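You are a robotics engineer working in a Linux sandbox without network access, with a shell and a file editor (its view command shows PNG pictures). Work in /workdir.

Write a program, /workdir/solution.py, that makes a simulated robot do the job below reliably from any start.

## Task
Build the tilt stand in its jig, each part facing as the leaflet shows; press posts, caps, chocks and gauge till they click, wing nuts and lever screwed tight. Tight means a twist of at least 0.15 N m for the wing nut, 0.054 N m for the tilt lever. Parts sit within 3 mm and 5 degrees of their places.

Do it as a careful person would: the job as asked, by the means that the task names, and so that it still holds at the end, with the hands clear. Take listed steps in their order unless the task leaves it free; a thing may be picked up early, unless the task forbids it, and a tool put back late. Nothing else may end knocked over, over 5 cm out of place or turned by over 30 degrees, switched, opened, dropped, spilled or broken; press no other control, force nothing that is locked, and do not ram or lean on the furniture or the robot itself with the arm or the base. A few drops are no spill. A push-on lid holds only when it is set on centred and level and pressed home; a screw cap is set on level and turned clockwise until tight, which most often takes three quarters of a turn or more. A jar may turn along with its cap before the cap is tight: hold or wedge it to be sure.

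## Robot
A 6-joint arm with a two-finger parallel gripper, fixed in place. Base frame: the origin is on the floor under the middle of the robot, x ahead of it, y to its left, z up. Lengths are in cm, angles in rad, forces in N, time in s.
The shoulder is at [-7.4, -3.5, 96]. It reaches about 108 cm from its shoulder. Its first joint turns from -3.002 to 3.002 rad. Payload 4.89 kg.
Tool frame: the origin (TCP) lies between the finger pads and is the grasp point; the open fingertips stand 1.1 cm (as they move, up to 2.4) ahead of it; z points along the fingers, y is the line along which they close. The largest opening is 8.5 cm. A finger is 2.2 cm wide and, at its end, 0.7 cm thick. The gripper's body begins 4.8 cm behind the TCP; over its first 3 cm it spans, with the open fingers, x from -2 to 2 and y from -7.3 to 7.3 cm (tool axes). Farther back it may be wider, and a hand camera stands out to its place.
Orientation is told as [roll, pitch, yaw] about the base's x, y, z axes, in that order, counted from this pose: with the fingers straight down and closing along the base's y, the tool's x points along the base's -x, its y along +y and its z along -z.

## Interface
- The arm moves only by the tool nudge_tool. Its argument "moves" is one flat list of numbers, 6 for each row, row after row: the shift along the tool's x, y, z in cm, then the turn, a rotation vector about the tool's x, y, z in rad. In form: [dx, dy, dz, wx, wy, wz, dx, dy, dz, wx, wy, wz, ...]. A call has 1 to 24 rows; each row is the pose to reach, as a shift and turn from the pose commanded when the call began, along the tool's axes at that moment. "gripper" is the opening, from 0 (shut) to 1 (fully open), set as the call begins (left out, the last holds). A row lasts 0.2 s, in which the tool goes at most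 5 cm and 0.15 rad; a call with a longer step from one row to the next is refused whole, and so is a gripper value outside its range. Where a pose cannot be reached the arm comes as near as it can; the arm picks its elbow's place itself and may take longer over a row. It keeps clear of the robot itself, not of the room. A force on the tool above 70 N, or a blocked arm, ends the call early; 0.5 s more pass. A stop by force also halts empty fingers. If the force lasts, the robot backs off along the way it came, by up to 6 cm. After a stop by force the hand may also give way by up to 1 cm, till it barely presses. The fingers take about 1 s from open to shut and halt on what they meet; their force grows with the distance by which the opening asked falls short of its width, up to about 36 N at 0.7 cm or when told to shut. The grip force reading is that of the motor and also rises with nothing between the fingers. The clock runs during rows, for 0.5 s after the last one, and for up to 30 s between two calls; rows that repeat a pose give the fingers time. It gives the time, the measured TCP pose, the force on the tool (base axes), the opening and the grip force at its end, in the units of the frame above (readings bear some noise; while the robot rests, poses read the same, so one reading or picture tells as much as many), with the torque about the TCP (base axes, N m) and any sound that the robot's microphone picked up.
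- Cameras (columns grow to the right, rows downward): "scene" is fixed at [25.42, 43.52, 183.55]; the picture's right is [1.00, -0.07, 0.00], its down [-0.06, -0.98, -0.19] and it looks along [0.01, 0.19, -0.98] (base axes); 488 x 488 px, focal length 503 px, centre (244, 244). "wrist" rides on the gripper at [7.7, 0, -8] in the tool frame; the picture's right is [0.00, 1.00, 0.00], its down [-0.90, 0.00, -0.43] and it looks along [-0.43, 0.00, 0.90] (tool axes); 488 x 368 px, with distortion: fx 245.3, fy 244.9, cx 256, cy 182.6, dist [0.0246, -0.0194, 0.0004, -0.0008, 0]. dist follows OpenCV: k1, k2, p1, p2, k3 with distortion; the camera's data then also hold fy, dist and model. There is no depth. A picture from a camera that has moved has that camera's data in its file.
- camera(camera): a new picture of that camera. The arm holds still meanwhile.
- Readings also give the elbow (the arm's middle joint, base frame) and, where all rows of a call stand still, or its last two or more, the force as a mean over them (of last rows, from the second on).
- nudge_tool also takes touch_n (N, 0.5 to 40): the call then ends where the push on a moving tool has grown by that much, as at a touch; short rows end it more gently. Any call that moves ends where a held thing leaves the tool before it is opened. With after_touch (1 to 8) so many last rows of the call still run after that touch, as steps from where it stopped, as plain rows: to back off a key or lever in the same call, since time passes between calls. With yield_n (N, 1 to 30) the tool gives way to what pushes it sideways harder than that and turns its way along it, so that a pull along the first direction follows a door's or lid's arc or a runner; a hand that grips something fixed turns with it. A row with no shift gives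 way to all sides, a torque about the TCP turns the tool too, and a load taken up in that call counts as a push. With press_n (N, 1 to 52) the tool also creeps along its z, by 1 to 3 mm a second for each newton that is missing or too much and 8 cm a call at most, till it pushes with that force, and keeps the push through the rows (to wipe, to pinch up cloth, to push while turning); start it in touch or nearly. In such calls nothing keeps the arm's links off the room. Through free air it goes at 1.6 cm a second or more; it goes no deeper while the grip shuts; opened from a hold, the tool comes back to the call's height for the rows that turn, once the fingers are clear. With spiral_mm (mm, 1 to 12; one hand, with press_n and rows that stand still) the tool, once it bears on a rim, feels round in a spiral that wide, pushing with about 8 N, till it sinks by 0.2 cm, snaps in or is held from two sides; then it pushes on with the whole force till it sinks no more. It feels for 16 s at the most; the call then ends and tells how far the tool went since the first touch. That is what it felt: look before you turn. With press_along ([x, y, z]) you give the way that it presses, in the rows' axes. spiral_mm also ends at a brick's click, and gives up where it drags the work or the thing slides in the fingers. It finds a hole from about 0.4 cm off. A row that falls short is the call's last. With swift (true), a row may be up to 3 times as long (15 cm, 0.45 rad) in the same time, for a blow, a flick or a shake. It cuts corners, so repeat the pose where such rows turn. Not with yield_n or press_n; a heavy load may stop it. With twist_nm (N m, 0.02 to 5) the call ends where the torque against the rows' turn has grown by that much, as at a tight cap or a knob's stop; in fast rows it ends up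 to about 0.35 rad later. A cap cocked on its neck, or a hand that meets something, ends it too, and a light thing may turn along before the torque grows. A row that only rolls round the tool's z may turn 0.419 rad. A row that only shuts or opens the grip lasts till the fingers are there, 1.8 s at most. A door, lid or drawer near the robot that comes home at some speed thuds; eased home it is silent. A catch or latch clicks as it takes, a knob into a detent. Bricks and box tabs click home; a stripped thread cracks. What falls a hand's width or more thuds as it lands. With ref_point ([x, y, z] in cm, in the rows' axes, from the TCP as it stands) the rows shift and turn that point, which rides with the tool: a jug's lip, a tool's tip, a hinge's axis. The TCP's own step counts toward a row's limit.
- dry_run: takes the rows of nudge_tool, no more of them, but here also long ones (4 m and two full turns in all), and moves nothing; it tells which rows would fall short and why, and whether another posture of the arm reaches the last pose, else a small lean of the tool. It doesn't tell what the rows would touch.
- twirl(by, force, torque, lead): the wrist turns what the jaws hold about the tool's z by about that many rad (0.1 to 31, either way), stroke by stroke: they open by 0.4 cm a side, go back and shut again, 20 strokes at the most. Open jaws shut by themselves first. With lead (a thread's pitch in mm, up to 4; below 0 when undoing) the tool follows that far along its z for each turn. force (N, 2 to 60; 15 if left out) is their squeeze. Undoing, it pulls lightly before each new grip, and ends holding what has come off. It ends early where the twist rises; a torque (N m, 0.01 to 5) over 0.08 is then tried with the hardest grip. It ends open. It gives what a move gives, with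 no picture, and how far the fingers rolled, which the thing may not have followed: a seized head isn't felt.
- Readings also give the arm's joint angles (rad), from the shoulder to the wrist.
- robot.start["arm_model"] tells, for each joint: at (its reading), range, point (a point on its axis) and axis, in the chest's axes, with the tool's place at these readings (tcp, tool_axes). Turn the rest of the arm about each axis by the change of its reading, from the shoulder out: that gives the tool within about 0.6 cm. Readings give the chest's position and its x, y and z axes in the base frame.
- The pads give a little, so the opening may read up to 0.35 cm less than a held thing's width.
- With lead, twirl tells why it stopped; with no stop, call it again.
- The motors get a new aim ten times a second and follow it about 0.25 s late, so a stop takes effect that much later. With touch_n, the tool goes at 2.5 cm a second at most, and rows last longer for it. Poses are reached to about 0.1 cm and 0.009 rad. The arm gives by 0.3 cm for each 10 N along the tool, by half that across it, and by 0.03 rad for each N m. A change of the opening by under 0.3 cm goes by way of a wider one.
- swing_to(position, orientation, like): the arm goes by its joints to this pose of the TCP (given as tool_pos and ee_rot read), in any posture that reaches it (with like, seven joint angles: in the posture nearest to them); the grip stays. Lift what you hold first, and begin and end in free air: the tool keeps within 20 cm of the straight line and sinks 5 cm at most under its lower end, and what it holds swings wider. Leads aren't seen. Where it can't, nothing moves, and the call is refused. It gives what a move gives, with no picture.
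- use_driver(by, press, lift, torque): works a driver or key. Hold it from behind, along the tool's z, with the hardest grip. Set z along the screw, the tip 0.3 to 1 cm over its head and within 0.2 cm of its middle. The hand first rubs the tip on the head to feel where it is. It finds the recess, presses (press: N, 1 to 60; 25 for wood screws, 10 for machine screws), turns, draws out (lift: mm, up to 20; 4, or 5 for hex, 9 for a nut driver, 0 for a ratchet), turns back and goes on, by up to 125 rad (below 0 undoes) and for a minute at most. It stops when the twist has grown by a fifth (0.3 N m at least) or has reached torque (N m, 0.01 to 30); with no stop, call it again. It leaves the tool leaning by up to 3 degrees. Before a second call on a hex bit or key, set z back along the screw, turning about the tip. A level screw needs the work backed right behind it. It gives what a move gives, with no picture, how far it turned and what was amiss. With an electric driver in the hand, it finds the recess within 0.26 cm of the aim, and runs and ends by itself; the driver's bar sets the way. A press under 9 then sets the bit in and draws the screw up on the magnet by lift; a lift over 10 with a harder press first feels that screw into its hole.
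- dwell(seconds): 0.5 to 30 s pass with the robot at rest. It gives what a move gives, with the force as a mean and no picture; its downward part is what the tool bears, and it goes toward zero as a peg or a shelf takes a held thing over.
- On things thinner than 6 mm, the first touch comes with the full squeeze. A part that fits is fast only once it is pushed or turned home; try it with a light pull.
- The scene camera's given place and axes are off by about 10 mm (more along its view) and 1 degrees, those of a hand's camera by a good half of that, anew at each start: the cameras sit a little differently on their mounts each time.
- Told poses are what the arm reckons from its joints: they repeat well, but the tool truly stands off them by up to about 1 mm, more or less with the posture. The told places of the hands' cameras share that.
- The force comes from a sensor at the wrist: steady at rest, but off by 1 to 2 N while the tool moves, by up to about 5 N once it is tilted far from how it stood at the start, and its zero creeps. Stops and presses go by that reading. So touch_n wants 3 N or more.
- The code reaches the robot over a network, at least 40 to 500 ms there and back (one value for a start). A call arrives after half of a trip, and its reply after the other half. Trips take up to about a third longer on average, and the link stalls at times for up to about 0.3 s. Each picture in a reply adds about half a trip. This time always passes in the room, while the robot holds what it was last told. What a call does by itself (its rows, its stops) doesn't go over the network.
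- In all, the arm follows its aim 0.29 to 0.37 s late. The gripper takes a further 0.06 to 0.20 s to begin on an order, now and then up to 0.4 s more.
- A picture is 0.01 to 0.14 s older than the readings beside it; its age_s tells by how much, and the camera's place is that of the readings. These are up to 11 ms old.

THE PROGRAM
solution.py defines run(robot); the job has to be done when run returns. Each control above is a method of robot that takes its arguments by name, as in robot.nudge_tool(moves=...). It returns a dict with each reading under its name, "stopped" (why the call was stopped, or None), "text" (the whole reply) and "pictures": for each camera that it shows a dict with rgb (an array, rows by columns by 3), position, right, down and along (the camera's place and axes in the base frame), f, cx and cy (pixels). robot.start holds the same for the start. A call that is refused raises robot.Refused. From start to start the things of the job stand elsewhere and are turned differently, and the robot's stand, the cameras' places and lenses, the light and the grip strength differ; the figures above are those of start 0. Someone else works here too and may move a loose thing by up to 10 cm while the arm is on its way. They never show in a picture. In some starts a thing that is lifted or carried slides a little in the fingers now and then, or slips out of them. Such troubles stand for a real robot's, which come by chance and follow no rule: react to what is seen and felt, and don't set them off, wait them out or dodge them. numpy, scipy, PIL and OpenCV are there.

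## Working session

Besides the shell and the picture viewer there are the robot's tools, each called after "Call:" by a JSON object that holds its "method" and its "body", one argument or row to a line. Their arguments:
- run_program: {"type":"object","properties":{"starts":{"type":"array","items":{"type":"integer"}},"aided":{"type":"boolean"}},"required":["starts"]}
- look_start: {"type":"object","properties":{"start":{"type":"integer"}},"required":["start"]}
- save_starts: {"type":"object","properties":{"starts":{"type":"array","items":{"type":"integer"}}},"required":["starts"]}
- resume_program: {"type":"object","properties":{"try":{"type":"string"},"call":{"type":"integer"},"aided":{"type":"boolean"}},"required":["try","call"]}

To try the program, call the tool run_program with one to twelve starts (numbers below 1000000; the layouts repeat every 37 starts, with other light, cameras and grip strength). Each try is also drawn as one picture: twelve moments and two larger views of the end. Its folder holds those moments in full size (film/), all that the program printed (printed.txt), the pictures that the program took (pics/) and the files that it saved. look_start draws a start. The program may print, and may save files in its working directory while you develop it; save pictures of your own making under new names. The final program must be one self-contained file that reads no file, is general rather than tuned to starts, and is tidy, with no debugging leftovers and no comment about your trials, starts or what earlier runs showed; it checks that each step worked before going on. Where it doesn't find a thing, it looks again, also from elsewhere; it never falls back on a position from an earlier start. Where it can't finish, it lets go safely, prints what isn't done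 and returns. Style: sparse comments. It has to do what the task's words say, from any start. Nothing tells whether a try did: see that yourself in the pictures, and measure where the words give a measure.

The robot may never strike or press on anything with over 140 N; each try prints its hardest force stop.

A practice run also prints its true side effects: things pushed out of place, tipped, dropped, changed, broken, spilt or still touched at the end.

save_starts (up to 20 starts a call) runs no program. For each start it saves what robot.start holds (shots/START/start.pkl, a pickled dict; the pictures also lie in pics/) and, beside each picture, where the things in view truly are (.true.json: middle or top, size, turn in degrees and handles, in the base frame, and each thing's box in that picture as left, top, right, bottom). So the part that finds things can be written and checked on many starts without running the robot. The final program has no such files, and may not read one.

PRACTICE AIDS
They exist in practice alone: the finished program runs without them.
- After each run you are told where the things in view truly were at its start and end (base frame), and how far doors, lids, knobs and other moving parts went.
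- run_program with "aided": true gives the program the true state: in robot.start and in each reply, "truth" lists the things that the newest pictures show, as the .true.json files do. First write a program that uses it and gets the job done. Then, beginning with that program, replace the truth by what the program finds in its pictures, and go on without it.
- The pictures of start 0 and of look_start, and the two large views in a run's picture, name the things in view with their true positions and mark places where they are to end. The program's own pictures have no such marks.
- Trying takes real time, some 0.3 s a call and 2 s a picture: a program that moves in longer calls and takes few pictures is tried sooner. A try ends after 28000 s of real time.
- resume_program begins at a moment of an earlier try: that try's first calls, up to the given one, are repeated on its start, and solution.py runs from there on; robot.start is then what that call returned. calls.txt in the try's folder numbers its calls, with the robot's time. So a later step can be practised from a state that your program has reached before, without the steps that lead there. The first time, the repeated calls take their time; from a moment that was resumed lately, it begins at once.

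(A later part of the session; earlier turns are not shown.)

```bash
cd /workdir && cat src/f_fit.py src/g_bench.py
```

```text
# ---------------------------------------------------------------- poses from pictures

FREE = np.array([1, 1, 1, 0.5, 0.5, 0.5])
FLAT = np.array([1, 1, 0.003, 0.001, 0.001, 0.5])


def about(T, centre, x):
    """T moved by the twist x, given in the outer axes about the point centre of its own frame."""
    c = apply(T, centre)
    return pose(c + x[:3], rot(x[3:])) @ pose(-c) @ T


def in_reach(shape, T, others):
    c = apply(T, shape.centre)
    return [(s, To) for s, To in others if norm(apply(To, s.centre) - c) < s.radius + shape.radius + 12]


def refine(shape, T, views, others, sigma=FREE, reaches=(5, 4, 3, 2, 1.5, 1.5), axes=np.eye(3), colour=None):
    """Fits a pose to the edges in the views, or to the outline of a colour.

    sigma tells how far the pose may stray from T along and about the axes.
    """
    x = np.zeros(6)
    frame = np.kron(np.eye(2), axes)
    prior = frame @ np.diag(np.asarray(sigma, float) ** -2) @ frame.T
    for reach in reaches:
        now = about(T, shape.centre, x)
        H, g = prior.copy(), -prior @ x
        for view in views:
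            e = Edges(view, shape, now, reach, others, view.stencil(colour) if colour else None)
            A, w = e.by_object(shape.centre) @ np.kron(np.eye(2), now[:3, :3].T), 4 * e.pull(0.3 + reach / (1.5 if colour else 3))
            if colour:
                w *= e.outline & (shape.tags[e.idx] != 'steel')
            H += A.T @ (A * w[:, None])
            g += A.T @ (w * e.offset)
        x = x + np.linalg.solve(H, g)
    return about(T, shape.centre, x)


def evidence(shape, T, views, others):
    """The length of edge that the views confirm at that pose, and the length that they should show."""
    edges = [Edges(view, shape, T, 2.5, others) for view in views]
    return (sum((e.weight * e.strength * np.exp(-0.5 * (e.offset / 0.75) ** 2)).sum() for e in edges),
            sum(e.weight.sum() for e in edges) + 1e-6)


def gap(shape, T, others, least=3.0):
    """The least distance between a shape and the others, negative where they overlap."""
    c = apply(T, shape.centre)
    for other, To in others:
        if norm(c - apply(To, other.centre)) < shape.radius + other.radius + least:
            between = inv(To) @ T
            for a, b, M in ((shape, other, between), (other, shape, inv(between))):
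                points = apply(M, a.hull)
                points = points[(abs(points - b.centre) < b.hi - b.centre + max(least, 0)).all(1)]
                if len(points):
                    least = min(least, b.depth(points).min())
    return least


@functools.lru_cache(None)
def attitudes(kind):
    """Rotations that cover the ways a part can lie, each look once."""
    k = np.arange(130) + 0.5
    z = 1 - k / 65
    ups = np.vstack([EZ, EX, EY, -EZ, -EX, -EY, np.c_[np.cos(2.4 * k), np.sin(2.4 * k), 0 * k] * np.sqrt(1 - z * z)[:, None] + np.outer(z, EZ)])
    if kind in ROUND:
        ups = np.c_[np.hypot(ups[:, 0], ups[:, 1]), 0 * ups[:, 0], ups[:, 2]]
    kept = []
    for up in ups[ups[:, 2] > (0.93 if kind == 'platform' else -2)]:
        if all(up @ R @ other < 0.975 for other in kept for R in LOOKALIKE[kind]):
            kept.append(up)
    yaws = np.arange(0, 2 * PI, PI / (30 if kind == 'platform' else 15))
    return np.array([rz(yaw) @ (turn_to(up, EZ) if up[2] > -0.99 else HALF_TURNS[2]) for up in kept for yaw in yaws])


def guesses(kind, centre, views, fixed, count, spread=5):
    """Rough poses around centre whose edges run along those of the pictures, the best first."""
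    shape, turns = SHAPES[kind], attitudes(kind)
    size, bins = 12, 8
    cell = shape.radius / (size - 2)
    pick = np.linspace(0, len(shape.point) - 1, min(len(shape.point), 400)).astype(int)
    shifts = np.stack(np.meshgrid(*[np.arange(-spread, spread + 1.0)] * 3), -1).reshape(-1, 3)
    shifts = shifts[np.linalg.norm(shifts, axis=1) <= spread]
    total = np.zeros((len(turns), len(shifts)), np.float32)
    for view in views:
        distance = norm(centre - view.eye)
        R = turn_to(view.T[:3, 2], unit(centre - view.eye)) @ view.T[:3, :3]
        ticks = np.arange(-2 * (size + spread), 2 * (size + spread) + 1) * cell / 2
        uv = view.pixel(centre + np.stack(np.meshgrid(ticks, ticks), -1) @ R[:, :2].T)
        blur = max(0.5, 0.3 * cell * view.f[0] / distance)
        source = view.colour(kind)[..., None] * 0.7 if kind in HUES else view.tone * np.float32([1.5, 1.5, 1])
        patch = sample(cv2.GaussianBlur(source, (0, 0), blur), uv).reshape(len(ticks), len(ticks), -1)
        gy, gx = np.gradient(patch, axis=(0, 1))
        xx, xy, yy = (gx * gx).sum(2), (gx * gy).sum(2), (gy * gy).sum(2)
        strong = (xx + yy) / (xx + yy + 0.035 ** 2)
        facing = np.arctan2(2 * xy, xx - yy) / 2
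        usable = view.sees(uv)
        if kind not in HUES:
            usable &= sample(seams(view, fixed), uv) < 0.3
        answer = np.array([cv2.GaussianBlur((strong * np.cos(facing - b * PI / bins) ** 6 - 0.16) * usable, (0, 0), 0.9)[::2, ::2]
                           for b in range(bins)], np.float32)
        windows = np.lib.stride_tricks.sliding_window_view(answer, (2 * spread + 1,) * 2, (1, 2)).reshape(-1, (2 * spread + 1) ** 2)
        local = (R.T @ turns).astype(np.float32).transpose(0, 2, 1)
        p, t, n, m = (a[pick].astype(np.float32) @ local for a in (shape.point - shape.centre, shape.tangent, shape.n, shape.m))
        p[..., 2] += distance
        a, b = (p * n).sum(-1) < 0, (p * m).sum(-1) < 0
        o, i = np.nonzero(((a != b) | (a & ~shape.smooth[pick] & (kind not in HUES))) & (shape.tags[pick] != 'steel'))
        p, t = p[o, i], t[o, i]
        col, row = np.clip(np.round(p[:, :2] * distance / p[:, 2:] / cell).astype(int) + size, 0, 2 * size).T
        way = np.round(np.arctan2(t[:, 0], -t[:, 1]) * bins / PI).astype(int) % bins
        weight = shape.length[pick][i] * np.hypot(t[:, 0], t[:, 1])
        templates = sparse.csr_matrix((weight.astype(np.float32), (o, (way * (2 * size + 1) + row) * (2 * size + 1) + col)), (len(turns), len(windows)))
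        col, row = np.round(shifts @ R[:, :2]).astype(int).T + spread
        total += (templates @ windows)[:, row * (2 * spread + 1) + col]
    found = []
    best = total.argmax(1)
    square = abs(turns[:, 2]).max(1) > 0.999
    order = np.argsort(-total.max(1))
    for o in np.r_[order[square[order]][:count // 2], order[:40 * count]]:
        T = pose(centre + shifts[best[o]] * cell - turns[o] @ shape.centre, turns[o])
        if all(not alike(kind, T, other, 2.5 * cell, 0.4) for other in found):
            found.append(T)
            if len(found) == count:
                break
    return found


def seams(view, fixed):
    """A picture of the edges of things that are known already."""
    mask = np.zeros((view.h, view.w), np.float32)
    for shape, T in fixed:
        e = Edges(view, shape, T, 0)
        for uv, along in zip(e.uv, e.normal[:, ::-1] * (-2.5, 2.5)):
            cv2.line(mask, np.round(uv - along).astype(int), np.round(uv + along).astype(int), 1, 2)
    return mask


def alike(kind, A, B, shift, turn):
    centre = SHAPES[kind].centre
    if norm(apply(A, centre) - apply(B, centre)) > shift:
        return False
    if kind in ROUND:
        return max(A[:3, 2] @ B[:3, :3] @ R[:, 2] for R in LOOKALIKE[kind]) > np.cos(turn)
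    return max(np.trace(A[:3, :3].T @ B[:3, :3] @ R) for R in LOOKALIKE[kind]) > 1 + 2 * np.cos(turn)


def outline_match(kind, T, views, others):
    """How well the part's outline at that pose covers the patch of its colour, between 0 and 1."""
    shape = SHAPES[kind]
    both = either = 1e-6
    for view in views:
        drawn = view.cover([([s for s in shape.solids if s.tag != 'steel'], T)])
        rows, cols = np.nonzero(cv2.dilate(drawn.astype(np.uint8), np.ones((13, 13), np.uint8)) & view.free)
        if len(rows):
            seen, drawn = view.colour(kind)[rows, cols], drawn[rows, cols]
            both += (seen * drawn).sum()
            either += np.maximum(seen, drawn).sum()
    return both / either


def rested(kind, T, others):
    """The pose turned flat onto the nearest face and lowered onto what is below; None if it lies askew."""
    shape = SHAPES[kind]
    axis = np.argmax(abs(T[2, :3]))
    if abs(T[2, axis]) < np.cos(0.17) or (axis != 2 and kind in ROUND):
        return None
    T = about(T, shape.centre, np.r_[0, 0, 0, rotvec(turn_to(T[:3, axis] * np.sign(T[2, axis]), EZ))])
    low = apply(T, shape.corners)[:, 2].min()
    floor = min((TABLE, 0, BASE_TOP, BASE_TOP + AXLE + DECK), key=lambda z: abs(z - low))
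    return shifted(T, EZ * (floor - low)) if abs(floor - low) < 0.35 else None


def merit(kind, T, views, others):
    """How well a pose explains the views and obeys gravity; also the share of its edges that is seen."""
    shape = SHAPES[kind]
    found, due = evidence(shape, T, views, others)
    value = found - 0.3 * due
    if kind in HUES:
        value += due * (outline_match(kind, T, views, others) - 0.8)
    clear = gap(shape, T, others)
    astray = max(0, clear - 0.12, -clear - (0.6 if kind in ROUND else 0.12))
    return value - abs(value) * min(astray, 0.8), found / due


def locate(kind, centre, views, others, count=10, spread=5):
    """The best pose of a part near centre: (merit, share of edges seen, pose)."""
    shape = SHAPES[kind]
    others = in_reach(shape, pose(centre), others)
    results, tried = [], []
    for T in guesses(kind, centre, views, others, count, spread):
        if kind in HUES:
            T = refine(shape, T, views, (), reaches=(14, 10, 7, 5, 3) if shape.radius > 3 else (5, 3), colour=kind)
        else:
            T = refine(shape, T, views, (), reaches=(6, 4, 3) if shape.radius > 2.5 else (3,))
        if any(alike(kind, T, other, 0.1, 0.04) for other in tried):
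            continue
        tried.append(T)
        T = refine(shape, T, views, others, reaches=(3, 2, 2))
        results.append((*merit(kind, T, views, others), T))
    results.sort(key=lambda r: -r[0])
    best = max((polish(kind, T, views, others) for _, _, T in results[:3]), key=lambda r: r[0])
    if 0.4 < best[1] < 0.7 and kind in ('lever', 'post'):
        # a shiny stem shows false edges along its highlights
        for end, way in itertools.product((0.5, shape.hi[2] - 1), np.arange(8) * PI / 4):
            T = about(best[2], EZ * end, np.r_[0, 0, 0, best[2][:3, :3] @ rz(way) @ EX * 0.11])
            results.append(polish(kind, T, views, others))
    return max([best] + results[len(tried):], key=lambda r: r[0])


def polish(kind, T, views, others):
    shape = SHAPES[kind]
    T = refine(shape, T, views, others, reaches=(2, 2, 1.5, 1.5))
    best = (*merit(kind, T, views, others), T)
    flat = rested(kind, T, others)
    if flat is not None:
        flat = refine(shape, flat, views, others, FLAT, (3, 2, 1.5, 1.5))
        value, share = merit(kind, flat, views, others)
        if value > best[0] - 0.1 * abs(best[0]):
            return max(value, best[0]), share, flat
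    return best


def laid_true(kind, T):
    """The pose of a round part, spun so that its y axis is level; a washer's upper face counts as its top."""
    if kind == 'washer' and T[2, 2] < 0:
        T = T @ pose(2 * SHAPES[kind].centre, HALF_TURNS[2])
    return T @ pose(R=rz(np.arctan2(T[2, 1], T[2, 0]))) if tilt_of(T) > 0.02 else T


def spots(x, y, z):
    return np.array(list(itertools.product(*map(np.atleast_1d, (x, y, z)))), float)


def seam(x, y):
    return spots(x, y, 0.65), spots(x, y, (0.42, 0.88))


# what tells look-alike poses apart: points on a mark and beside it, the face's normal, the layer of
# View.tone in which the mark is lower, by how much, and its weight
RUN = np.linspace(-1, 1, 7)
MARKS = {
    'cap': [(spots(0.1 * RUN[::3], (-1, 1), 0), spots((-0.48, 0.48), RUN, 0), -EZ, 2, 0.4, 1)]
           + [(*seam(s * 0.69, 1.4 * RUN), s * EX, 2, 0.2, 0.3) for s in SIDES],
    'gauge': [(spots(1.2 * RUN, -0.99, (2.0, 2.3)), spots(1.2 * RUN, -0.99, (0.4, 0.9)), -EY, 0, 0.4, 1),
              (spots(0.9 * RUN, 0, 0), spots(RUN, (-0.7, 0.7), 0), -EZ, 2, 0.3, 0.5)]
             + [(*seam(1.5 * RUN, s * 0.99), s * EY, 2, 0.15, 0.15) for s in SIDES]
             + [(*seam(s * 1.89, 0.7 * RUN), s * EX, 2, 0.15, 0.15) for s in SIDES],
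    'post': [(spots(0.1 * RUN[::3], 0.1 * RUN[::3], 0), spots((-0.33, 0.33), (-0.33, 0.33), 0), -EZ, 2, 0.4, 1)],
}


def facing(kind, T, views, others):
    """The look-alike of a pose whose holes, seam and display are where the views show them, and by what lead."""
    if kind not in MARKS:
        return T, 9
    centre, scores = SHAPES[kind].centre, []
    options = [T @ pose(centre - R @ centre, R) for R in LOOKALIKE[kind]]
    for U in options:
        score = 0.03 * U[2, 2]
        for view, (mark, beside, normal, layer, contrast, weight) in itertools.product(views, MARKS[kind]):
            mark, beside, normal = apply(U, mark), apply(U, beside), U[:3, :3] @ normal
            frontal = unit(view.eye - mark.mean(0)) @ normal
            hidden = any((shape.entry(apply(inv(To), view.eye), apply(inv(To), mark + 0.1 * normal)) < 1).any() for shape, To in others)
            if frontal > 0.15 and not hidden and view.sees(view.pixel(beside)).all():
                on, off = (sample(view.tone, view.pixel(p))[:, layer].mean() for p in (mark, beside))
                score += weight * min(1, 2.5 * (frontal - 0.1)) * (np.clip((off - on) / contrast, 0, 1) - 0.4)
        scores.append(score)
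    best = int(np.argmax(scores))
    rivals = [s for s, U in zip(scores, options) if (inv(U) @ options[best])[2, 2] < 0.9 or (kind == 'gauge' and U is not options[best])]
    return options[best], scores[best] - max(rivals)


# ---------------------------------------------------------------- what lies where

class Part:
    def __init__(self, kind):
        self.kind, self.shape = kind, SHAPES[kind]
        self.T = None
        self.held = self.fitted = False
        self.setbacks = 0

    @property
    def centre(self):
        return apply(self.T, self.shape.centre)


def ground(x, y):
    board = (abs(x) < BOARD_X[1]) & (y > BOARD_Y[0]) & (y < BOARD_Y[1])
    return np.where((abs(x) < 11.6) & (abs(y) < 8.4), BASE_TOP, np.where(board, 0.0, TABLE))


def greyness(view):
    """How much each pixel looks like steel or black plastic with a sharp edge near by, between 0 and 1."""
    red, yellow, light = cv2.split(view.tone - view.tint)
    warm = red + yellow
    usual = cv2.medianBlur(np.clip(128 + 50 * light, 0, 255).astype(np.uint8), 41).astype(np.float32) / 50 - 2.56
    grey = np.maximum(np.exp(-((warm - 0.45) / 0.22) ** 2), np.clip(3 * (abs(light - usual) - 0.4), 0, 1))
    gy, gx = np.gradient(cv2.merge([1.5 * warm, light]), axis=(0, 1))
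    sharp = cv2.dilate((gx ** 2 + gy ** 2).sum(2), np.ones((7, 7), np.uint8))
    return grey * sharp / (sharp + 0.08 ** 2)


class Bench:
    """The jig, the leaflet and the parts, as last seen."""

    CELL = 0.25

    def __init__(self):
        self.base = HERE
        self.leaflet = pose((0, 24, TABLE), rot(EX * LEAFLET_LEAN))
        self.parts = [Part(kind) for kind in KIT]
        self.suspects = []
        self.grid = np.stack(np.meshgrid(np.arange(-52, 52, self.CELL), np.arange(-18.5, 32, self.CELL), [0]), -1)[:, :, 0]

    def things(self, *without):
        return ([(TABLE_TOP, HERE), (BOARD, HERE), (BASE, self.base), (HOLDERS, HERE), (LEAFLET, self.leaflet), (WALLS, HERE)]
                + [(p.shape, p.T) for p in self.parts if p.T is not None and not p.held and p not in without])

    def missing(self):
        return [p for p in self.parts if p.T is None]

    def loose(self, kind=None):
        return [p for p in self.parts if kind in (p.kind, None) and p.T is not None and not p.held and not p.fitted]

    def surface(self, points):
        """The points brought down onto the table, the board, the base or the platform's deck."""
        height = ground(points[..., 0], points[..., 1])
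        platform = self.parts[0]
        if platform.T is not None and not platform.held:
            deck = apply(inv(platform.T), points) * (1, 1, 0) + EZ * DECK
            height = np.where(platform.shape.solids[0].depth(deck) < 0.01, apply(platform.T, deck)[..., 2], height)
        return points * (1, 1, 0) + np.multiply.outer(height, EZ)

    def find_leaflet(self, views):
        across = np.arange(-20, 21, 2.0)
        sheet = np.array([(x, y, 0) for x in across for y in (0.5, 2, 4, 7)] + [(x, y, 0) for x in (-20.5, 20.5) for y in range(1, 14)])
        beside = np.array([(x, -1.2, 0) for x in across] + [(x, y, 0) for x in (-22, 22) for y in range(1, 14)])
        shifts = np.stack(np.meshgrid(np.arange(-14, 14.1), np.arange(18, 34, 0.7), [TABLE]), -1).reshape(-1, 1, 3)
        whites = []
        for view in views:
            red, yellow, light = cv2.split(view.tone - view.tint)
            whites.append(cv2.GaussianBlur(((abs(red + yellow - 0.48) < 0.2) & (light > -0.2) & view.free).astype(np.float32), (0, 0), 2))
        best = (-np.inf, None)
        for yaw in np.arange(-0.28, 0.29, 0.04):
            R = rz(yaw) @ rot(EX * LEAFLET_LEAN)
            score = sum(sign * sample(white, view.pixel(points @ R.T + shifts), cv2.BORDER_CONSTANT).mean(1)
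                        for view, white in zip(views, whites) for sign, points in ((1, sheet), (-1, beside)))
            if score.max() > best[0]:
                best = (score.max(), pose(shifts[score.argmax(), 0], R))
        self.leaflet = best[1]

    def votes(self, views, layers, height, blur):
        """A map of the bench: how far the views agree that something of the layer stands there."""
        total, count = 0, 0
        known = [([s for s in shape.solids if s.tag not in ('table', 'board', 'base', 'plate')], T) for shape, T in self.things() if shape is not WALLS]
        known += [(LEAFLET.solids, shifted(self.leaflet, (x, -1, 0))) for x in (-1.5, 1.5)]
        shadows = [(p.shape.solids[:1], shifted(p.T, (x, -0.3, -p.T[2, 3] - 0.5))) for p in self.loose('platform') for x in (-0.5, 0.5)]
        decks = [(p.shape.solids[:1], p.T) for p in self.parts[:1] if p.T is not None and not p.held]
        floor = self.surface(self.grid)
        points, on_deck = floor + EZ * height, floor[..., 2] > BASE_TOP
        for view, layer in zip(views, layers):
            free = view.free & ~view.cover(known, 2) & view.cover([(TABLE_TOP.solids, HERE)], 1)
            uv, weight = view.pixel(points), np.minimum(1, (30 / np.linalg.norm(points - view.eye, axis=2)) ** 3)
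            for usable, where in ((free & ~view.cover(decks + shadows, 2), ~on_deck), (free & ~ndimage.binary_dilation(~view.cover(decks), iterations=3), on_deck)):
                total = total + where * weight * sample((layer * usable).astype(np.float32), uv, cv2.BORDER_CONSTANT)
                count = count + where * weight * sample(usable.astype(np.float32), uv, cv2.BORDER_CONSTANT)
        return cv2.GaussianBlur(total / (count + 0.6), (0, 0), blur / self.CELL)

    def peaks(self, votes, least, apart):
        rows, cols = np.nonzero((votes == ndimage.maximum_filter(votes, int(2 * apart / self.CELL) + 1)) & (votes > least))
        order = np.argsort(-votes[rows, cols])
        return self.surface(self.grid[rows[order], cols[order]])

    def viewing(self, views, point, most=4):
        """The nearest views that show a point."""
        def shows(view):
            uv = view.pixel(point + np.vstack([np.eye(3), -np.eye(3)]))
            return view.sees(uv, 6).sum() >= 5 and not any(
                shape.entry(apply(inv(T), view.eye), apply(inv(T), point[None] + EZ))[0] < 1 for shape, T in self.things()[:5])
        return sorted(filter(shows, views), key=lambda v: norm(v.eye - point))[:most]

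    def identify(self, spot, kinds, views, count=6):
        """The kind of part that fits best at a spot on the bench: (merit, share of edges seen, pose, kind)."""
        results = [(-np.inf, 0, None, None)]
        for kind in kinds:
            tall = SHAPES[kind].radius > 2.5
            centre = spot + EZ * (2.0 if tall else 0.9)
            near = self.viewing(views, centre)
            if len(near) > 1:
                results.append((*locate(kind, centre, near, self.things(), count, 8 if tall else 6), kind))
        value, share, T, kind = max(results, key=lambda r: r[0])
        if 0.4 < share < 0.68 and value > 10:
            centre = apply(T, SHAPES[kind].centre)
            results.append((*locate(kind, centre, self.viewing(views, centre, 5) or near, self.things(), 2 * count), kind))
        return max(results, key=lambda r: r[0])

    def claim(self, kind, T):
        next(p for p in self.missing() if p.kind == kind).T = T

    def search(self, views):
        """Looks in the views for every part whose place is not known."""
        for kind in [p.kind for p in self.missing() if p.kind in HUES]:
            size = SHAPES[kind].radius
            votes = self.votes(views, [v.colour(kind) for v in views], 2.2 if kind == 'platform' else 0.8, size / 4)
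            for spot in self.peaks(votes, 0.12, size)[:3]:
                value, share, T, _ = self.identify(spot, [kind], views)
                if share > 0.4 and value > 0:
                    self.claim(kind, T)
                    break
        for kind, homes in HOMES.items():
            for home in homes:
                shape = SHAPES[kind]
                near = self.viewing(views, home + shape.centre)
                if len(near) > 1 and any(p.kind == kind for p in self.missing()) and not any(norm(T[:3, 3] - home) < 1 for _, T in self.things()):
                    T = refine(shape, pose(home), near, (), FLAT * (0.1, 0.1, 10, 1, 1, 0.01), (2, 2, 1.5))
                    if np.divide(*evidence(shape, T, near, self.things())) > 0.5:
                        self.claim(kind, T)
        if all(p.kind in HUES for p in self.missing()):
            return
        layers = [greyness(v) * (1 - 0.8 * seams(v, [(BOARD, HERE)])) for v in views]
        for spot in self.peaks(self.votes(views, layers, 0.6, 0.6), 0.12, 1.5)[:20]:
            kinds = {p.kind for p in self.missing()} - set(HUES)
            if not kinds or any(p.shape.depth(apply(inv(p.T), spot + EZ * 0.6)) < 0.9 for p in self.parts if p.T is not None):
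                continue
            value, share, T, kind = self.identify(spot, sorted(kinds), views)
            say('spot', spot[:2], kind, round(max(value, -99)), round(share, 2), level=2) #dbg
            if share > 0.6 and value > 30:
                self.claim(kind, T)
            elif value > 5 and all(norm(spot - other) > 3 for _, other in self.suspects):
                self.suspects.append((value, spot))

    def review(self, views, *without):
        """Forgets the loose parts that are no longer where they were, and looks for the missing ones."""
        for part in self.loose():
            if part not in without:
                near, others = self.viewing(views, part.centre), self.things(part)
                found, due = evidence(part.shape, refine(part.shape, part.T, near, others, FREE / 8, (3, 2)), near, others)
                if len(near) > 1 and due > 40 and found < 0.38 * due:
                    say('gone', part.kind, part.centre, found, due) #dbg
                    part.T = None
        if self.missing():
            self.search(views)
```

```bash
cd /workdir && cat src/h_plan.py src/i_eyes.py
```

```text
# ---------------------------------------------------------------- planning

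ALONG_X, ALONG_Y, ANY_WAY = [0], [PI / 2], np.arange(6) * PI / 6
# closing directions, middle, width, half length and heights of the faces, and how good a hold they give
GRIPS = {
    'upright': [(ALONG_X, (0, 0), 1.4, 1.4, (1.0, FORK), 0.2), (ALONG_Y, (0, 0), 2.8, 0.7, (1.0, FORK), 0)],
    'washer': [(ANY_WAY, (0, 0), 1.8, 0, (0, 0.3), 0)],
    'nut': [(ALONG_Y, (0, 0), 0.4, 1.2, (1.15, 1.9), 0.5), (ALONG_Y, (0, 0), 1.4, 0, (0, 1.0), 0),
            (ALONG_X, (0, 0), 3.2, 0.2, (1.1, 1.57), 0)] + [(ALONG_Y, (s * 1.2, 0), 0.4, 0.35, (0.9, 1.8), -0.3) for s in SIDES],
    'post': [(ANY_WAY, (0, 0), 1.29, 0, (0, 5.38), 0)],
    'platform': [(ALONG_Y, (0, 4.905), 0.57, 2.2, (DECK, 2.25), 0.5), (ALONG_X, (0, 4.905), 4.4, 0.28, (DECK, 2.25), -0.5),
                 (ALONG_Y, (0, -7.2), 0.62, 1.3, (DECK, 1.48), 0)],
    'cap': [(ALONG_X, (0, 0), 1.38, 1.7, (0, 1.3), 0), (ALONG_Y, (0, 0), 3.58, 0.65, (0, 1.3), 0)],
    'chock': [(ALONG_X, (0, 0), 1.6, 1.7, (0, 1.2), 0), (ALONG_Y, (0, 0), 3.5, 0.8, (0, 1.7), 0)],
    'gauge': [(ALONG_Y, (0, 0), 1.98, 1.8, (0, 2.9), 0), (ALONG_X, (0, 0), 3.78, 0.95, (0, 2.9), 0)],
    'lever': [(ANY_WAY, (0, 0), 2.22, 0, (4.9, 6.3), 0.3), (ANY_WAY, (0, 0), 0.78, 0, (1.3, 4.4), 0)],
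}
RIM = Shape([box(11.6, 8.4, (0, BASE_TOP))], step=1.0)
LINK_RADIUS = 6.0


@functools.lru_cache(None)
def grips(kind):
    """The ways to hold a part: tool poses in its frame, with their width, lean, offset and worth."""
    poses, facts = [], []
    for ways, middle, width, half, heights, worth in GRIPS[kind]:
        u, h = (a.ravel() for a in np.meshgrid(np.linspace(-half, half, 15), np.linspace(*heights, 25)))
        for lean in np.arange(-23, 25) * PI / 24:
            z, x = np.array([0, -np.sin(lean), -np.cos(lean)]), np.array([0, -np.cos(lean), np.sin(lean)])
            along, across = u * z[1] + h * z[2], u * x[1] + h * x[2]
            centre = across.mean()
            for offset in (0, -0.4, 0.4, -0.8, 0.8, -1.3, 1.3):
                beside = abs(across - centre - offset) < 1.0
                if not beside.any():
                    continue
                first = along[beside].min()
                for bite in np.r_[0.24:1.3:0.13, 1.5:3.0:0.35]:
                    held = beside & (along < first + bite - 0.08)
                    if bite > np.ptp(along) + 0.6:
                        break
                    spread = np.sqrt(min(along[held].var(), 0.3) + 0.5 * across[held].var())
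                    edge = max(0, abs(across[held].mean() - centre - offset) - 0.4)
                    value = worth + np.log(spread + 0.05) + 0.5 * min(bite, 0.8) - 2 * max(0, 0.7 - bite) - 0.3 * abs(offset) - 1.5 * edge
                    G = pose(x * (centre + offset) + z * (first + bite - reach_of_tips(width)), np.array([x, cross(z, x), z]).T)
                    for way, flip in itertools.product(ways, HALF_TURNS[:2]):
                        poses.append(pose((*middle, 0), rz(way)) @ G @ pose(R=flip))
                        facts.append((width, abs(lean), abs(offset) + abs(middle[0]), value))
    return np.array(poses), *np.array(facts).T


def headroom(tools, widths, floor):
    """For many tool poses at once, how far the corners of the hand stay above the floor."""
    least = np.full(len(tools), -1.0)
    for width in np.unique(widths):
        pick = (widths == width) & (tools[:, 2, 2] < -0.35)
        p = tools[pick, :3, :3] @ hand(width + 0.3).corners.T + tools[pick, :3, 3:]
        least[pick] = (p[:, 2] - floor(p[:, 0], p[:, 1])).min(1)
    return least


def slant(tools):
    return np.arccos(np.clip(-tools[..., 2, 2], -1, 1))


def cramped(clearance):
    return np.where(clearance < 0.04, np.inf, 2.0 * np.maximum(0, 0.3 - clearance))


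def way_out(tool):
    """The direction nearest to straight up in which open fingers slide off what they held."""
    return unit(EZ - tool[2, 1] * tool[:3, 1])


class Hold:
    """A way to hold a part, and the pose that it is to be brought to."""

    def __init__(self, part, G, width, opening):
        self.part, self.G, self.width, self.opening = part, G, width, opening
        self.goal, self.release = None, opening


class Planner:
    def __init__(self, kin, bench):
        self.kin, self.bench = kin, bench

    def room(self, tool, opening, others, least=3.0):
        """How far hand and arm stay from the others at that pose; negative if the arm cannot get there."""
        if not self.kin.reaches(tool, 0.7):
            return -1.0
        links = self.kin.links(tool)
        least = min([least] + [shape.depth(apply(inv(T), links)).min() - LINK_RADIUS for shape, T in others if shape.radius > 9])
        return gap(hand(opening), tool, others, least) if least > 0 else least

    def jaw_room(self, shape, T, G, width, others):
        """The cost of having the fingers round a part at pose T, and the opening with which they pass it."""
        tool = T @ G
        best = (np.inf, None)
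        shut = self.room(tool, width, others, 0.3)
        if shut < 0.04 or gap(hand(width + 0.3), G, [(shape, HERE)], 0.1) < 0:
            return best
        for extra, cost in ((1.2, 0), (0.7, 0.35), (2.2, 0.05)):
            if cost + cramped(shut) >= best[0]:
                continue
            steps = [shifted(tool, way_out(tool) * d) for d in (0, 1, 2, 3.5)]
            if all(gap(hand(width + extra), U, [(shape, T)], 0.3) > 0.2 for U in steps):
                cost += cramped(min([shut] + [gap(hand(width + extra), U, others, 0.3) for U in steps[::2]]))
                if cost < best[0] and self.kin.reaches(steps[-1], 0.3):
                    best = (cost, width + extra)
        return best

    def best_hold(self, part, hopes, finish, tries=250):
        """Goes through the grips in the order of their promise; finish gives the cost and goal for setting down."""
        poses, widths = grips(part.kind)[:2]
        others = self.bench.things(part)
        best, top = None, -np.inf
        for i in np.argsort(-hopes):
            if hopes[i] <= top + 0.05 or not tries:
                break
            if not self.kin.reaches(part.T @ poses[i], 0.7):
                continue
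            tries -= 1
            cost, opening = self.jaw_room(part.shape, part.T, poses[i], widths[i], others)
            if hopes[i] - cost > top:
                hold = Hold(part, poses[i], widths[i], opening)
                value = hopes[i] - cost - finish(hold)
                if value > top:
                    best, top = hold, value
                    best.value = value
        return best

    def promise(self, part):
        poses, widths, _, _, values = grips(part.kind)
        tools = part.T @ poses
        return np.where(headroom(tools, widths, ground) > 0.03, values - 0.4 * slant(tools) ** 2, -np.inf)

    def seat_cost(self, hold, goals):
        """Picks the goal, among those that look alike, at which the hand has most room."""
        others, best = self.bench.things(hold.part), np.inf
        for goal in sorted(goals, key=lambda T: abs(self.kin.roll(T @ hold.G))):
            cost, opening = self.jaw_room(hold.part.shape, goal, hold.G, hold.width, others)
            if cost < best:
                best, hold.goal, hold.release = cost, goal, opening
            if best < 0.1:
                break
        return best

    def for_fitting(self, part, goals, most_lean):
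        """A hold with which the part can go straight to one of the goals."""
        _, _, leans, offsets, _ = grips(part.kind)
        allowed = (leans <= most_lean + 0.01) & ((offsets == 0) | (most_lean > 0))
        hopes = np.where(allowed, self.promise(part) - 0.8 * leans - 0.5 * offsets, -np.inf)
        return self.best_hold(part, hopes, lambda hold: self.seat_cost(hold, goals))

    def free_spots(self, part, near):
        """Places on the board with room round them, the best first."""
        others = self.bench.things(part)[2:] + [(RIM, HERE)]
        spots = np.stack(np.meshgrid(np.arange(-30, 31, 2.0), np.arange(-10, 15.1, 2), [0.4]), -1).reshape(-1, 3)
        free = np.min([shape.depth(apply(inv(T), spots + EZ * z)) for shape, T in others for z in (0, 1.6)], 0)
        far = np.linalg.norm((spots - self.kin.origin)[:, :2], axis=1)
        cost = 1.5 * np.maximum(0, 6 - free) + 0.02 * np.linalg.norm(spots - near, axis=1) + 0.3 * np.maximum(0, far - 80)
        return spots[[i for i in np.argsort(cost) if free[i] > 2][:12]] * (1, 1, 0)

    def spot_cost(self, hold, stance, spots):
        """Picks where and how turned the part is set down in that stance."""
        shape = hold.part.shape
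        others = self.bench.things(hold.part)[2:] + [(RIM, HERE)]
        flat = [(BOARD, HERE), (TABLE_TOP, HERE)]
        for spot in spots:
            goals = [pose(spot, rz(yaw)) @ stance for yaw in np.arange(16) * PI / 8]
            for goal in sorted(goals, key=lambda T: self.strain(T @ hold.G))[:8]:
                if gap(shape, goal, others) > 1.2 and self.room(goal @ hold.G, hold.width + 2, others) > 0.6:
                    cost, hold.release = self.jaw_room(shape, goal, hold.G, hold.width, flat)
                    hold.goal = goal
                    if self.room(goal @ hold.G, hold.width, flat, 0.1) > 0:
                        return cost
        return np.inf

    def strain(self, tool):
        """How awkward a pose is for the arm."""
        q, spare = self.kin.solve(tool)
        knuckle = self.kin.links(tool)[2, 2]
        return 0.1 * abs(q[5]) + 0.5 * abs(q[4] - PI / 2) + 0.2 * max(0, 5 - spare) + 0.15 * max(0, 14 - knuckle)

    def for_setting_down(self, part, turn):
        """A hold with which the part can be set down on a free spot, turned about level axes as given."""
        poses, widths = grips(part.kind)[:2]
        stance = pose(-turn @ part.shape.centre * (1, 1, 0) - EZ * (part.shape.corners @ turn[2]).min(), turn)
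        tools = stance @ poses
        clear = headroom(tools, widths, lambda x, y: 0)
        hopes = np.where((clear > 0.03) & (abs(tools[:, 2, 1]) < 0.3), self.promise(part) - 0.4 * slant(tools) ** 2, -np.inf)
        spots = self.free_spots(part, part.centre)
        return self.best_hold(part, hopes, lambda hold: self.spot_cost(hold, stance, spots), 100)

    def for_righting(self, part):
        """A hold that brings the part nearer to upright. A squat part may be let go aslant, and drops onto its foot."""
        tilt = tilt_of(part.T)
        leans = [(0, 0)] + [(0.22, 0.4), (0.42, 0.9)] * (part.kind in ('nut', 'cap', 'chock')) + [(PI / 2, 3)] * (tilt > 1.9)
        best, top = None, -np.inf
        for lean, cost in leans:
            for axis in (EX, -EX, EY, -EY)[:4 if lean else 1]:
                if grips(part.kind)[4].max() - cost > top:
                    hold = self.for_setting_down(part, rot(axis * lean))
                    if hold and hold.value - cost > top:
                        best, top = hold, hold.value - cost
        return best

    def viewpoint(self, target, distance, yaw, tilt, opening=8.5):
        """A free pose from which the wrist camera faces the target, looking towards yaw, as near as can be."""
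        outward = cross(unit((target - self.kin.origin) * (1, 1, 0)), EZ)
        options = itertools.product(np.arange(0, 0.9, 0.07), (0, -0.3, 0.3, -0.6, 0.6), (0, 3, 7))
        for lean, turn, back in sorted(options, key=lambda o: o[0] + 0.5 * abs(o[1]) + 0.05 * o[2]):
            R = rot(outward * lean) @ rz(yaw + turn) @ rot(EX * tilt) @ rz(PI / 2) @ DOWN
            tool = pose(target - R @ (CAMERA_AT + CAMERA_AXIS * (distance + back)), R)
            if self.kin.reaches(tool, 1.5, 0.15) and self.room(tool, opening, self.bench.things()) > 1.5:
                return tool
        return None

    def raised(self, tool, height):
        """The pose lifted to that height, and drawn in as far as the arm's reach demands."""
        tool = shifted(tool, EZ * max(0, height - tool[2, 3]))
        inward = unit((self.kin.origin - tool[:3, 3]) * (1, 1, 0))
        return shifted(tool, inward * 1.3 * max(0, 0.8 - self.kin.solve(tool)[1]))

    def clearance(self, tool, openings, hold=None):
        """How far the hand, at any of the openings, and its load stay from everything else."""
        others, least = self.bench.things(), 1.5
        for opening in openings:
            least = gap(hand(opening), tool, others, least)
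        return gap(hold.part.shape, tool @ inv(hold.G), others, least) if hold else least

    def route(self, start, goal, openings, hold=None):
        """Waypoints from start to goal that keep hand and load clear, as low as that allows."""
        need = np.clip(min(self.clearance(U, openings, hold) for U in (start, goal)) - 0.05, 0.6, 1.4)
        for height in [-np.inf] + list(min(start[2, 3], goal[2, 3]) + np.arange(2, 24, 2.5)):
            ends = self.raised(start, height), self.raised(goal, height)
            if all(self.clearance(U, openings, hold) >= (need if height < 0 else 1.4) for U in self.kin.path(*ends, 1.2, 0.15)):
                break
        return [U for U, end in zip(ends, (start, goal)) if norm((U - end)[:3, 3]) > 0.3] + [goal]


# ---------------------------------------------------------------- looking

class Stuck(Exception):
    """A step that cannot be done."""


# where the camera looks on the bench: x, y, distance, the way it faces and its tilt
STATIONS = ([(x, 3, 28, 1.4, -0.15) for x in (32, 10, -12, -36)] + [(x, y, 28, 0, 0) for x, y in ((-34, 4), (-14, -4), (10, 8), (34, 0))]
            + [(x, 3, 28, -1.7, -0.15) for x in (36, 14, -8, -30)])


class Eyes:
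    """Moves the hand about and keeps the bench up to date from its camera."""

    def __init__(self, robot):
        self.arm = Arm(robot)
        self.lens, self.bench = Lens(), Bench()
        self.plan = Planner(self.arm.kin, self.bench)
        self.hold = None

    def go(self, goal, opening=None):
        """Travels through free air; tells whether it got there."""
        arm, plan = self.arm, self.plan
        for _ in range(3):
            arm.aim = start = arm.T
            end = arm.opening if opening is None else opening
            openings = np.linspace(arm.opening, end, int(abs(end - arm.opening) / 2 + 1.9))
            while len(openings) > 1 and start[2, 3] < 25 and plan.clearance(start, openings) < 0.6:
                start = plan.raised(start, start[2, 3] + 1.5)
            if start is not arm.aim:
                arm.move(start, hold=1)
            if arm.move(*plan.route(start, goal, openings, self.hold), fast=not self.hold, hold=1, jaw=opening):
                return True
            if self.hold and not self.holding():
                return False
            arm.move(plan.raised(arm.T, arm.T[2, 3] + 3))
        return False

    def holding(self):
        return self.arm.opening > max(self.hold.width - 0.45, 0.2)

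    def snap(self):
        view = self.arm.view()
        if self.hold:
            view.load = [(self.hold.part.shape.solids, view.tool @ inv(self.hold.G))]
        self.lens.place(view)
        view.hide_hand()
        return view

    def look(self, target, aims):
        """Pictures of the target from those of the (distance, yaw, tilt) that the arm can get to."""
        tools = [self.plan.viewpoint(np.asarray(target, float), *aim) for aim in aims]
        tools = sorted((T for T in tools if T is not None), key=self.arm.kin.roll, reverse=bool(self.arm.kin.roll(self.arm.T) > 0))
        return [self.snap() for tool in tools if self.go(tool, None if self.hold else 8.5)]

    def tour(self, stations):
        return [view for x, y, *aim in stations for view in self.look((x, y, 0), [aim])]

    def find_jig(self):
        """Finds the board in the scene, then measures it and the wrist camera against each other."""
        for part in self.bench.loose():
            part.T = None
        for _ in range(3):
            scene = self.arm.view('scene')
            _, rough = spot_board([scene], [scene.eye + scene.T[:3, 2] * d for d in range(80, 141, 4)], np.arange(90) * PI / 45, 36)
            self.arm.reframe(rough)
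            self.lens = Lens()
            views = self.tour([(0, 1, 42, 0, -0.25)] + STATIONS)
            for view in views:
                view.hide_hand(20)
            _, rough = spot_board(views, [EZ * z for z in np.arange(-8, 8.1, 0.7)], np.arange(-0.1, 0.11, 0.02), 7)
            jig, share = self.lens.calibrate(views, rough)
            if share > 0.35:
                self.adopt(jig, views)
                self.bench.find_leaflet(views)
                self.bench.search(views)
                self.adopt(pose(EZ * self.sound_base()), views)
                self.adopt(self.lens.calibrate(views, HERE, height_known=True)[0], views)
                return
        raise Stuck('the jig is not found')

    def adopt(self, jig, views):
        jig = level(jig)
        self.arm.reframe(jig)
        self.lens.offset = self.lens.offset @ jig[:3, :3]
        for view, slack in zip(views, self.lens.slacks):
            view.told, view.tool = inv(jig) @ view.told, inv(jig) @ view.tool
            self.lens.place(view, slack)
            view.hide_hand()

    def sound_base(self):
        """By how much the base stands higher than the pictures make out, felt with the fingertips."""
        arm = self.arm
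        for x, y in ((0, 0), (-3, 2), (3, 2)):
            tool = arm.kin.with_roll(np.array([x, y, BASE_TOP + reach_of_tips(0)]), -EZ, 0)
            if not self.hold and self.plan.room(shifted(tool, EZ), 0, self.bench.things()) > 0.9 and self.go(shifted(tool, EZ * 0.8), 0):
                touched = not arm.move(shifted(tool, -EZ * 0.5), step=0.1, touch_n=3)
                rise = arm.T[2, 3] - tool[2, 3]
                say('sound', touched, rise, arm.force) #dbg
                arm.move(shifted(tool, EZ * 2))
                if touched and abs(rise) < 0.4:
                    return rise
        return 0.0

    def circle(self, centre, radius=2.0, along=None):
        """Close pictures of a place from three sides: evenly spread, or along a direction and square to it."""
        outward = centre - self.arm.kin.origin
        x, y, _ = outward if along is None else along * np.sign(along @ outward)
        spread, tilt = (2.1, 0.05) if along is None else (PI / 2, 0.22)
        return self.look(centre, [(16.5 + radius, np.arctan2(y, x) - PI / 2 + turn, tilt) for turn in (-spread, 0, spread)])

    def inspect(self, part):
        """Measures a loose part from close by; tells whether it is there."""
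        longest = [axis for axis in part.T[:3, np.argsort(part.shape.lo - part.shape.hi)].T if abs(axis[2]) < 0.8][0]
        views = self.circle(part.centre, part.shape.radius, longest if part.kind in ('cap', 'gauge') else None)
        others = self.bench.things(part)
        best = polish(part.kind, refine(part.shape, part.T, views, others, reaches=(5, 3)), views, others)
        if best[1] < 0.72 and len(views) > 1:
            best = max(best, locate(part.kind, part.centre, views, others), key=lambda r: r[0])
        there = best[1] > 0.52 and best[0] > 15
        part.T, lead = facing(part.kind, best[2], views, others) if there else (None, 0)
        if there and part.kind in ROUND:
            part.T = laid_true(part.kind, part.T)
        say('inspect', part.kind, round(best[0]), round(best[1], 2), lead, *((part.centre, tilt_of(part.T)) if there else ())) #dbg
        self.bench.review(views, part)
        return there

    def hunt(self, kind):
        """Looks for a part of that kind: at doubtful spots, all over the bench, and again from other places."""
        bench = self.bench
        for stations in ([], STATIONS, [(x + 8 * np.sign(x), y + 5 * side, 24, yaw, tilt) for side in SIDES for x, y, _, yaw, tilt in STATIONS]):
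            if stations:
                bench.review(self.tour(stations))
            for _ in range(4):
                if not any(p.kind == kind for p in bench.missing()) or not bench.suspects:
                    break
                bench.suspects.sort(key=lambda s: s[0])
                bench.review(self.circle(bench.suspects.pop()[1] + EZ))
            if bench.loose(kind):
                return
        raise Stuck(f'no {kind} is found')
```

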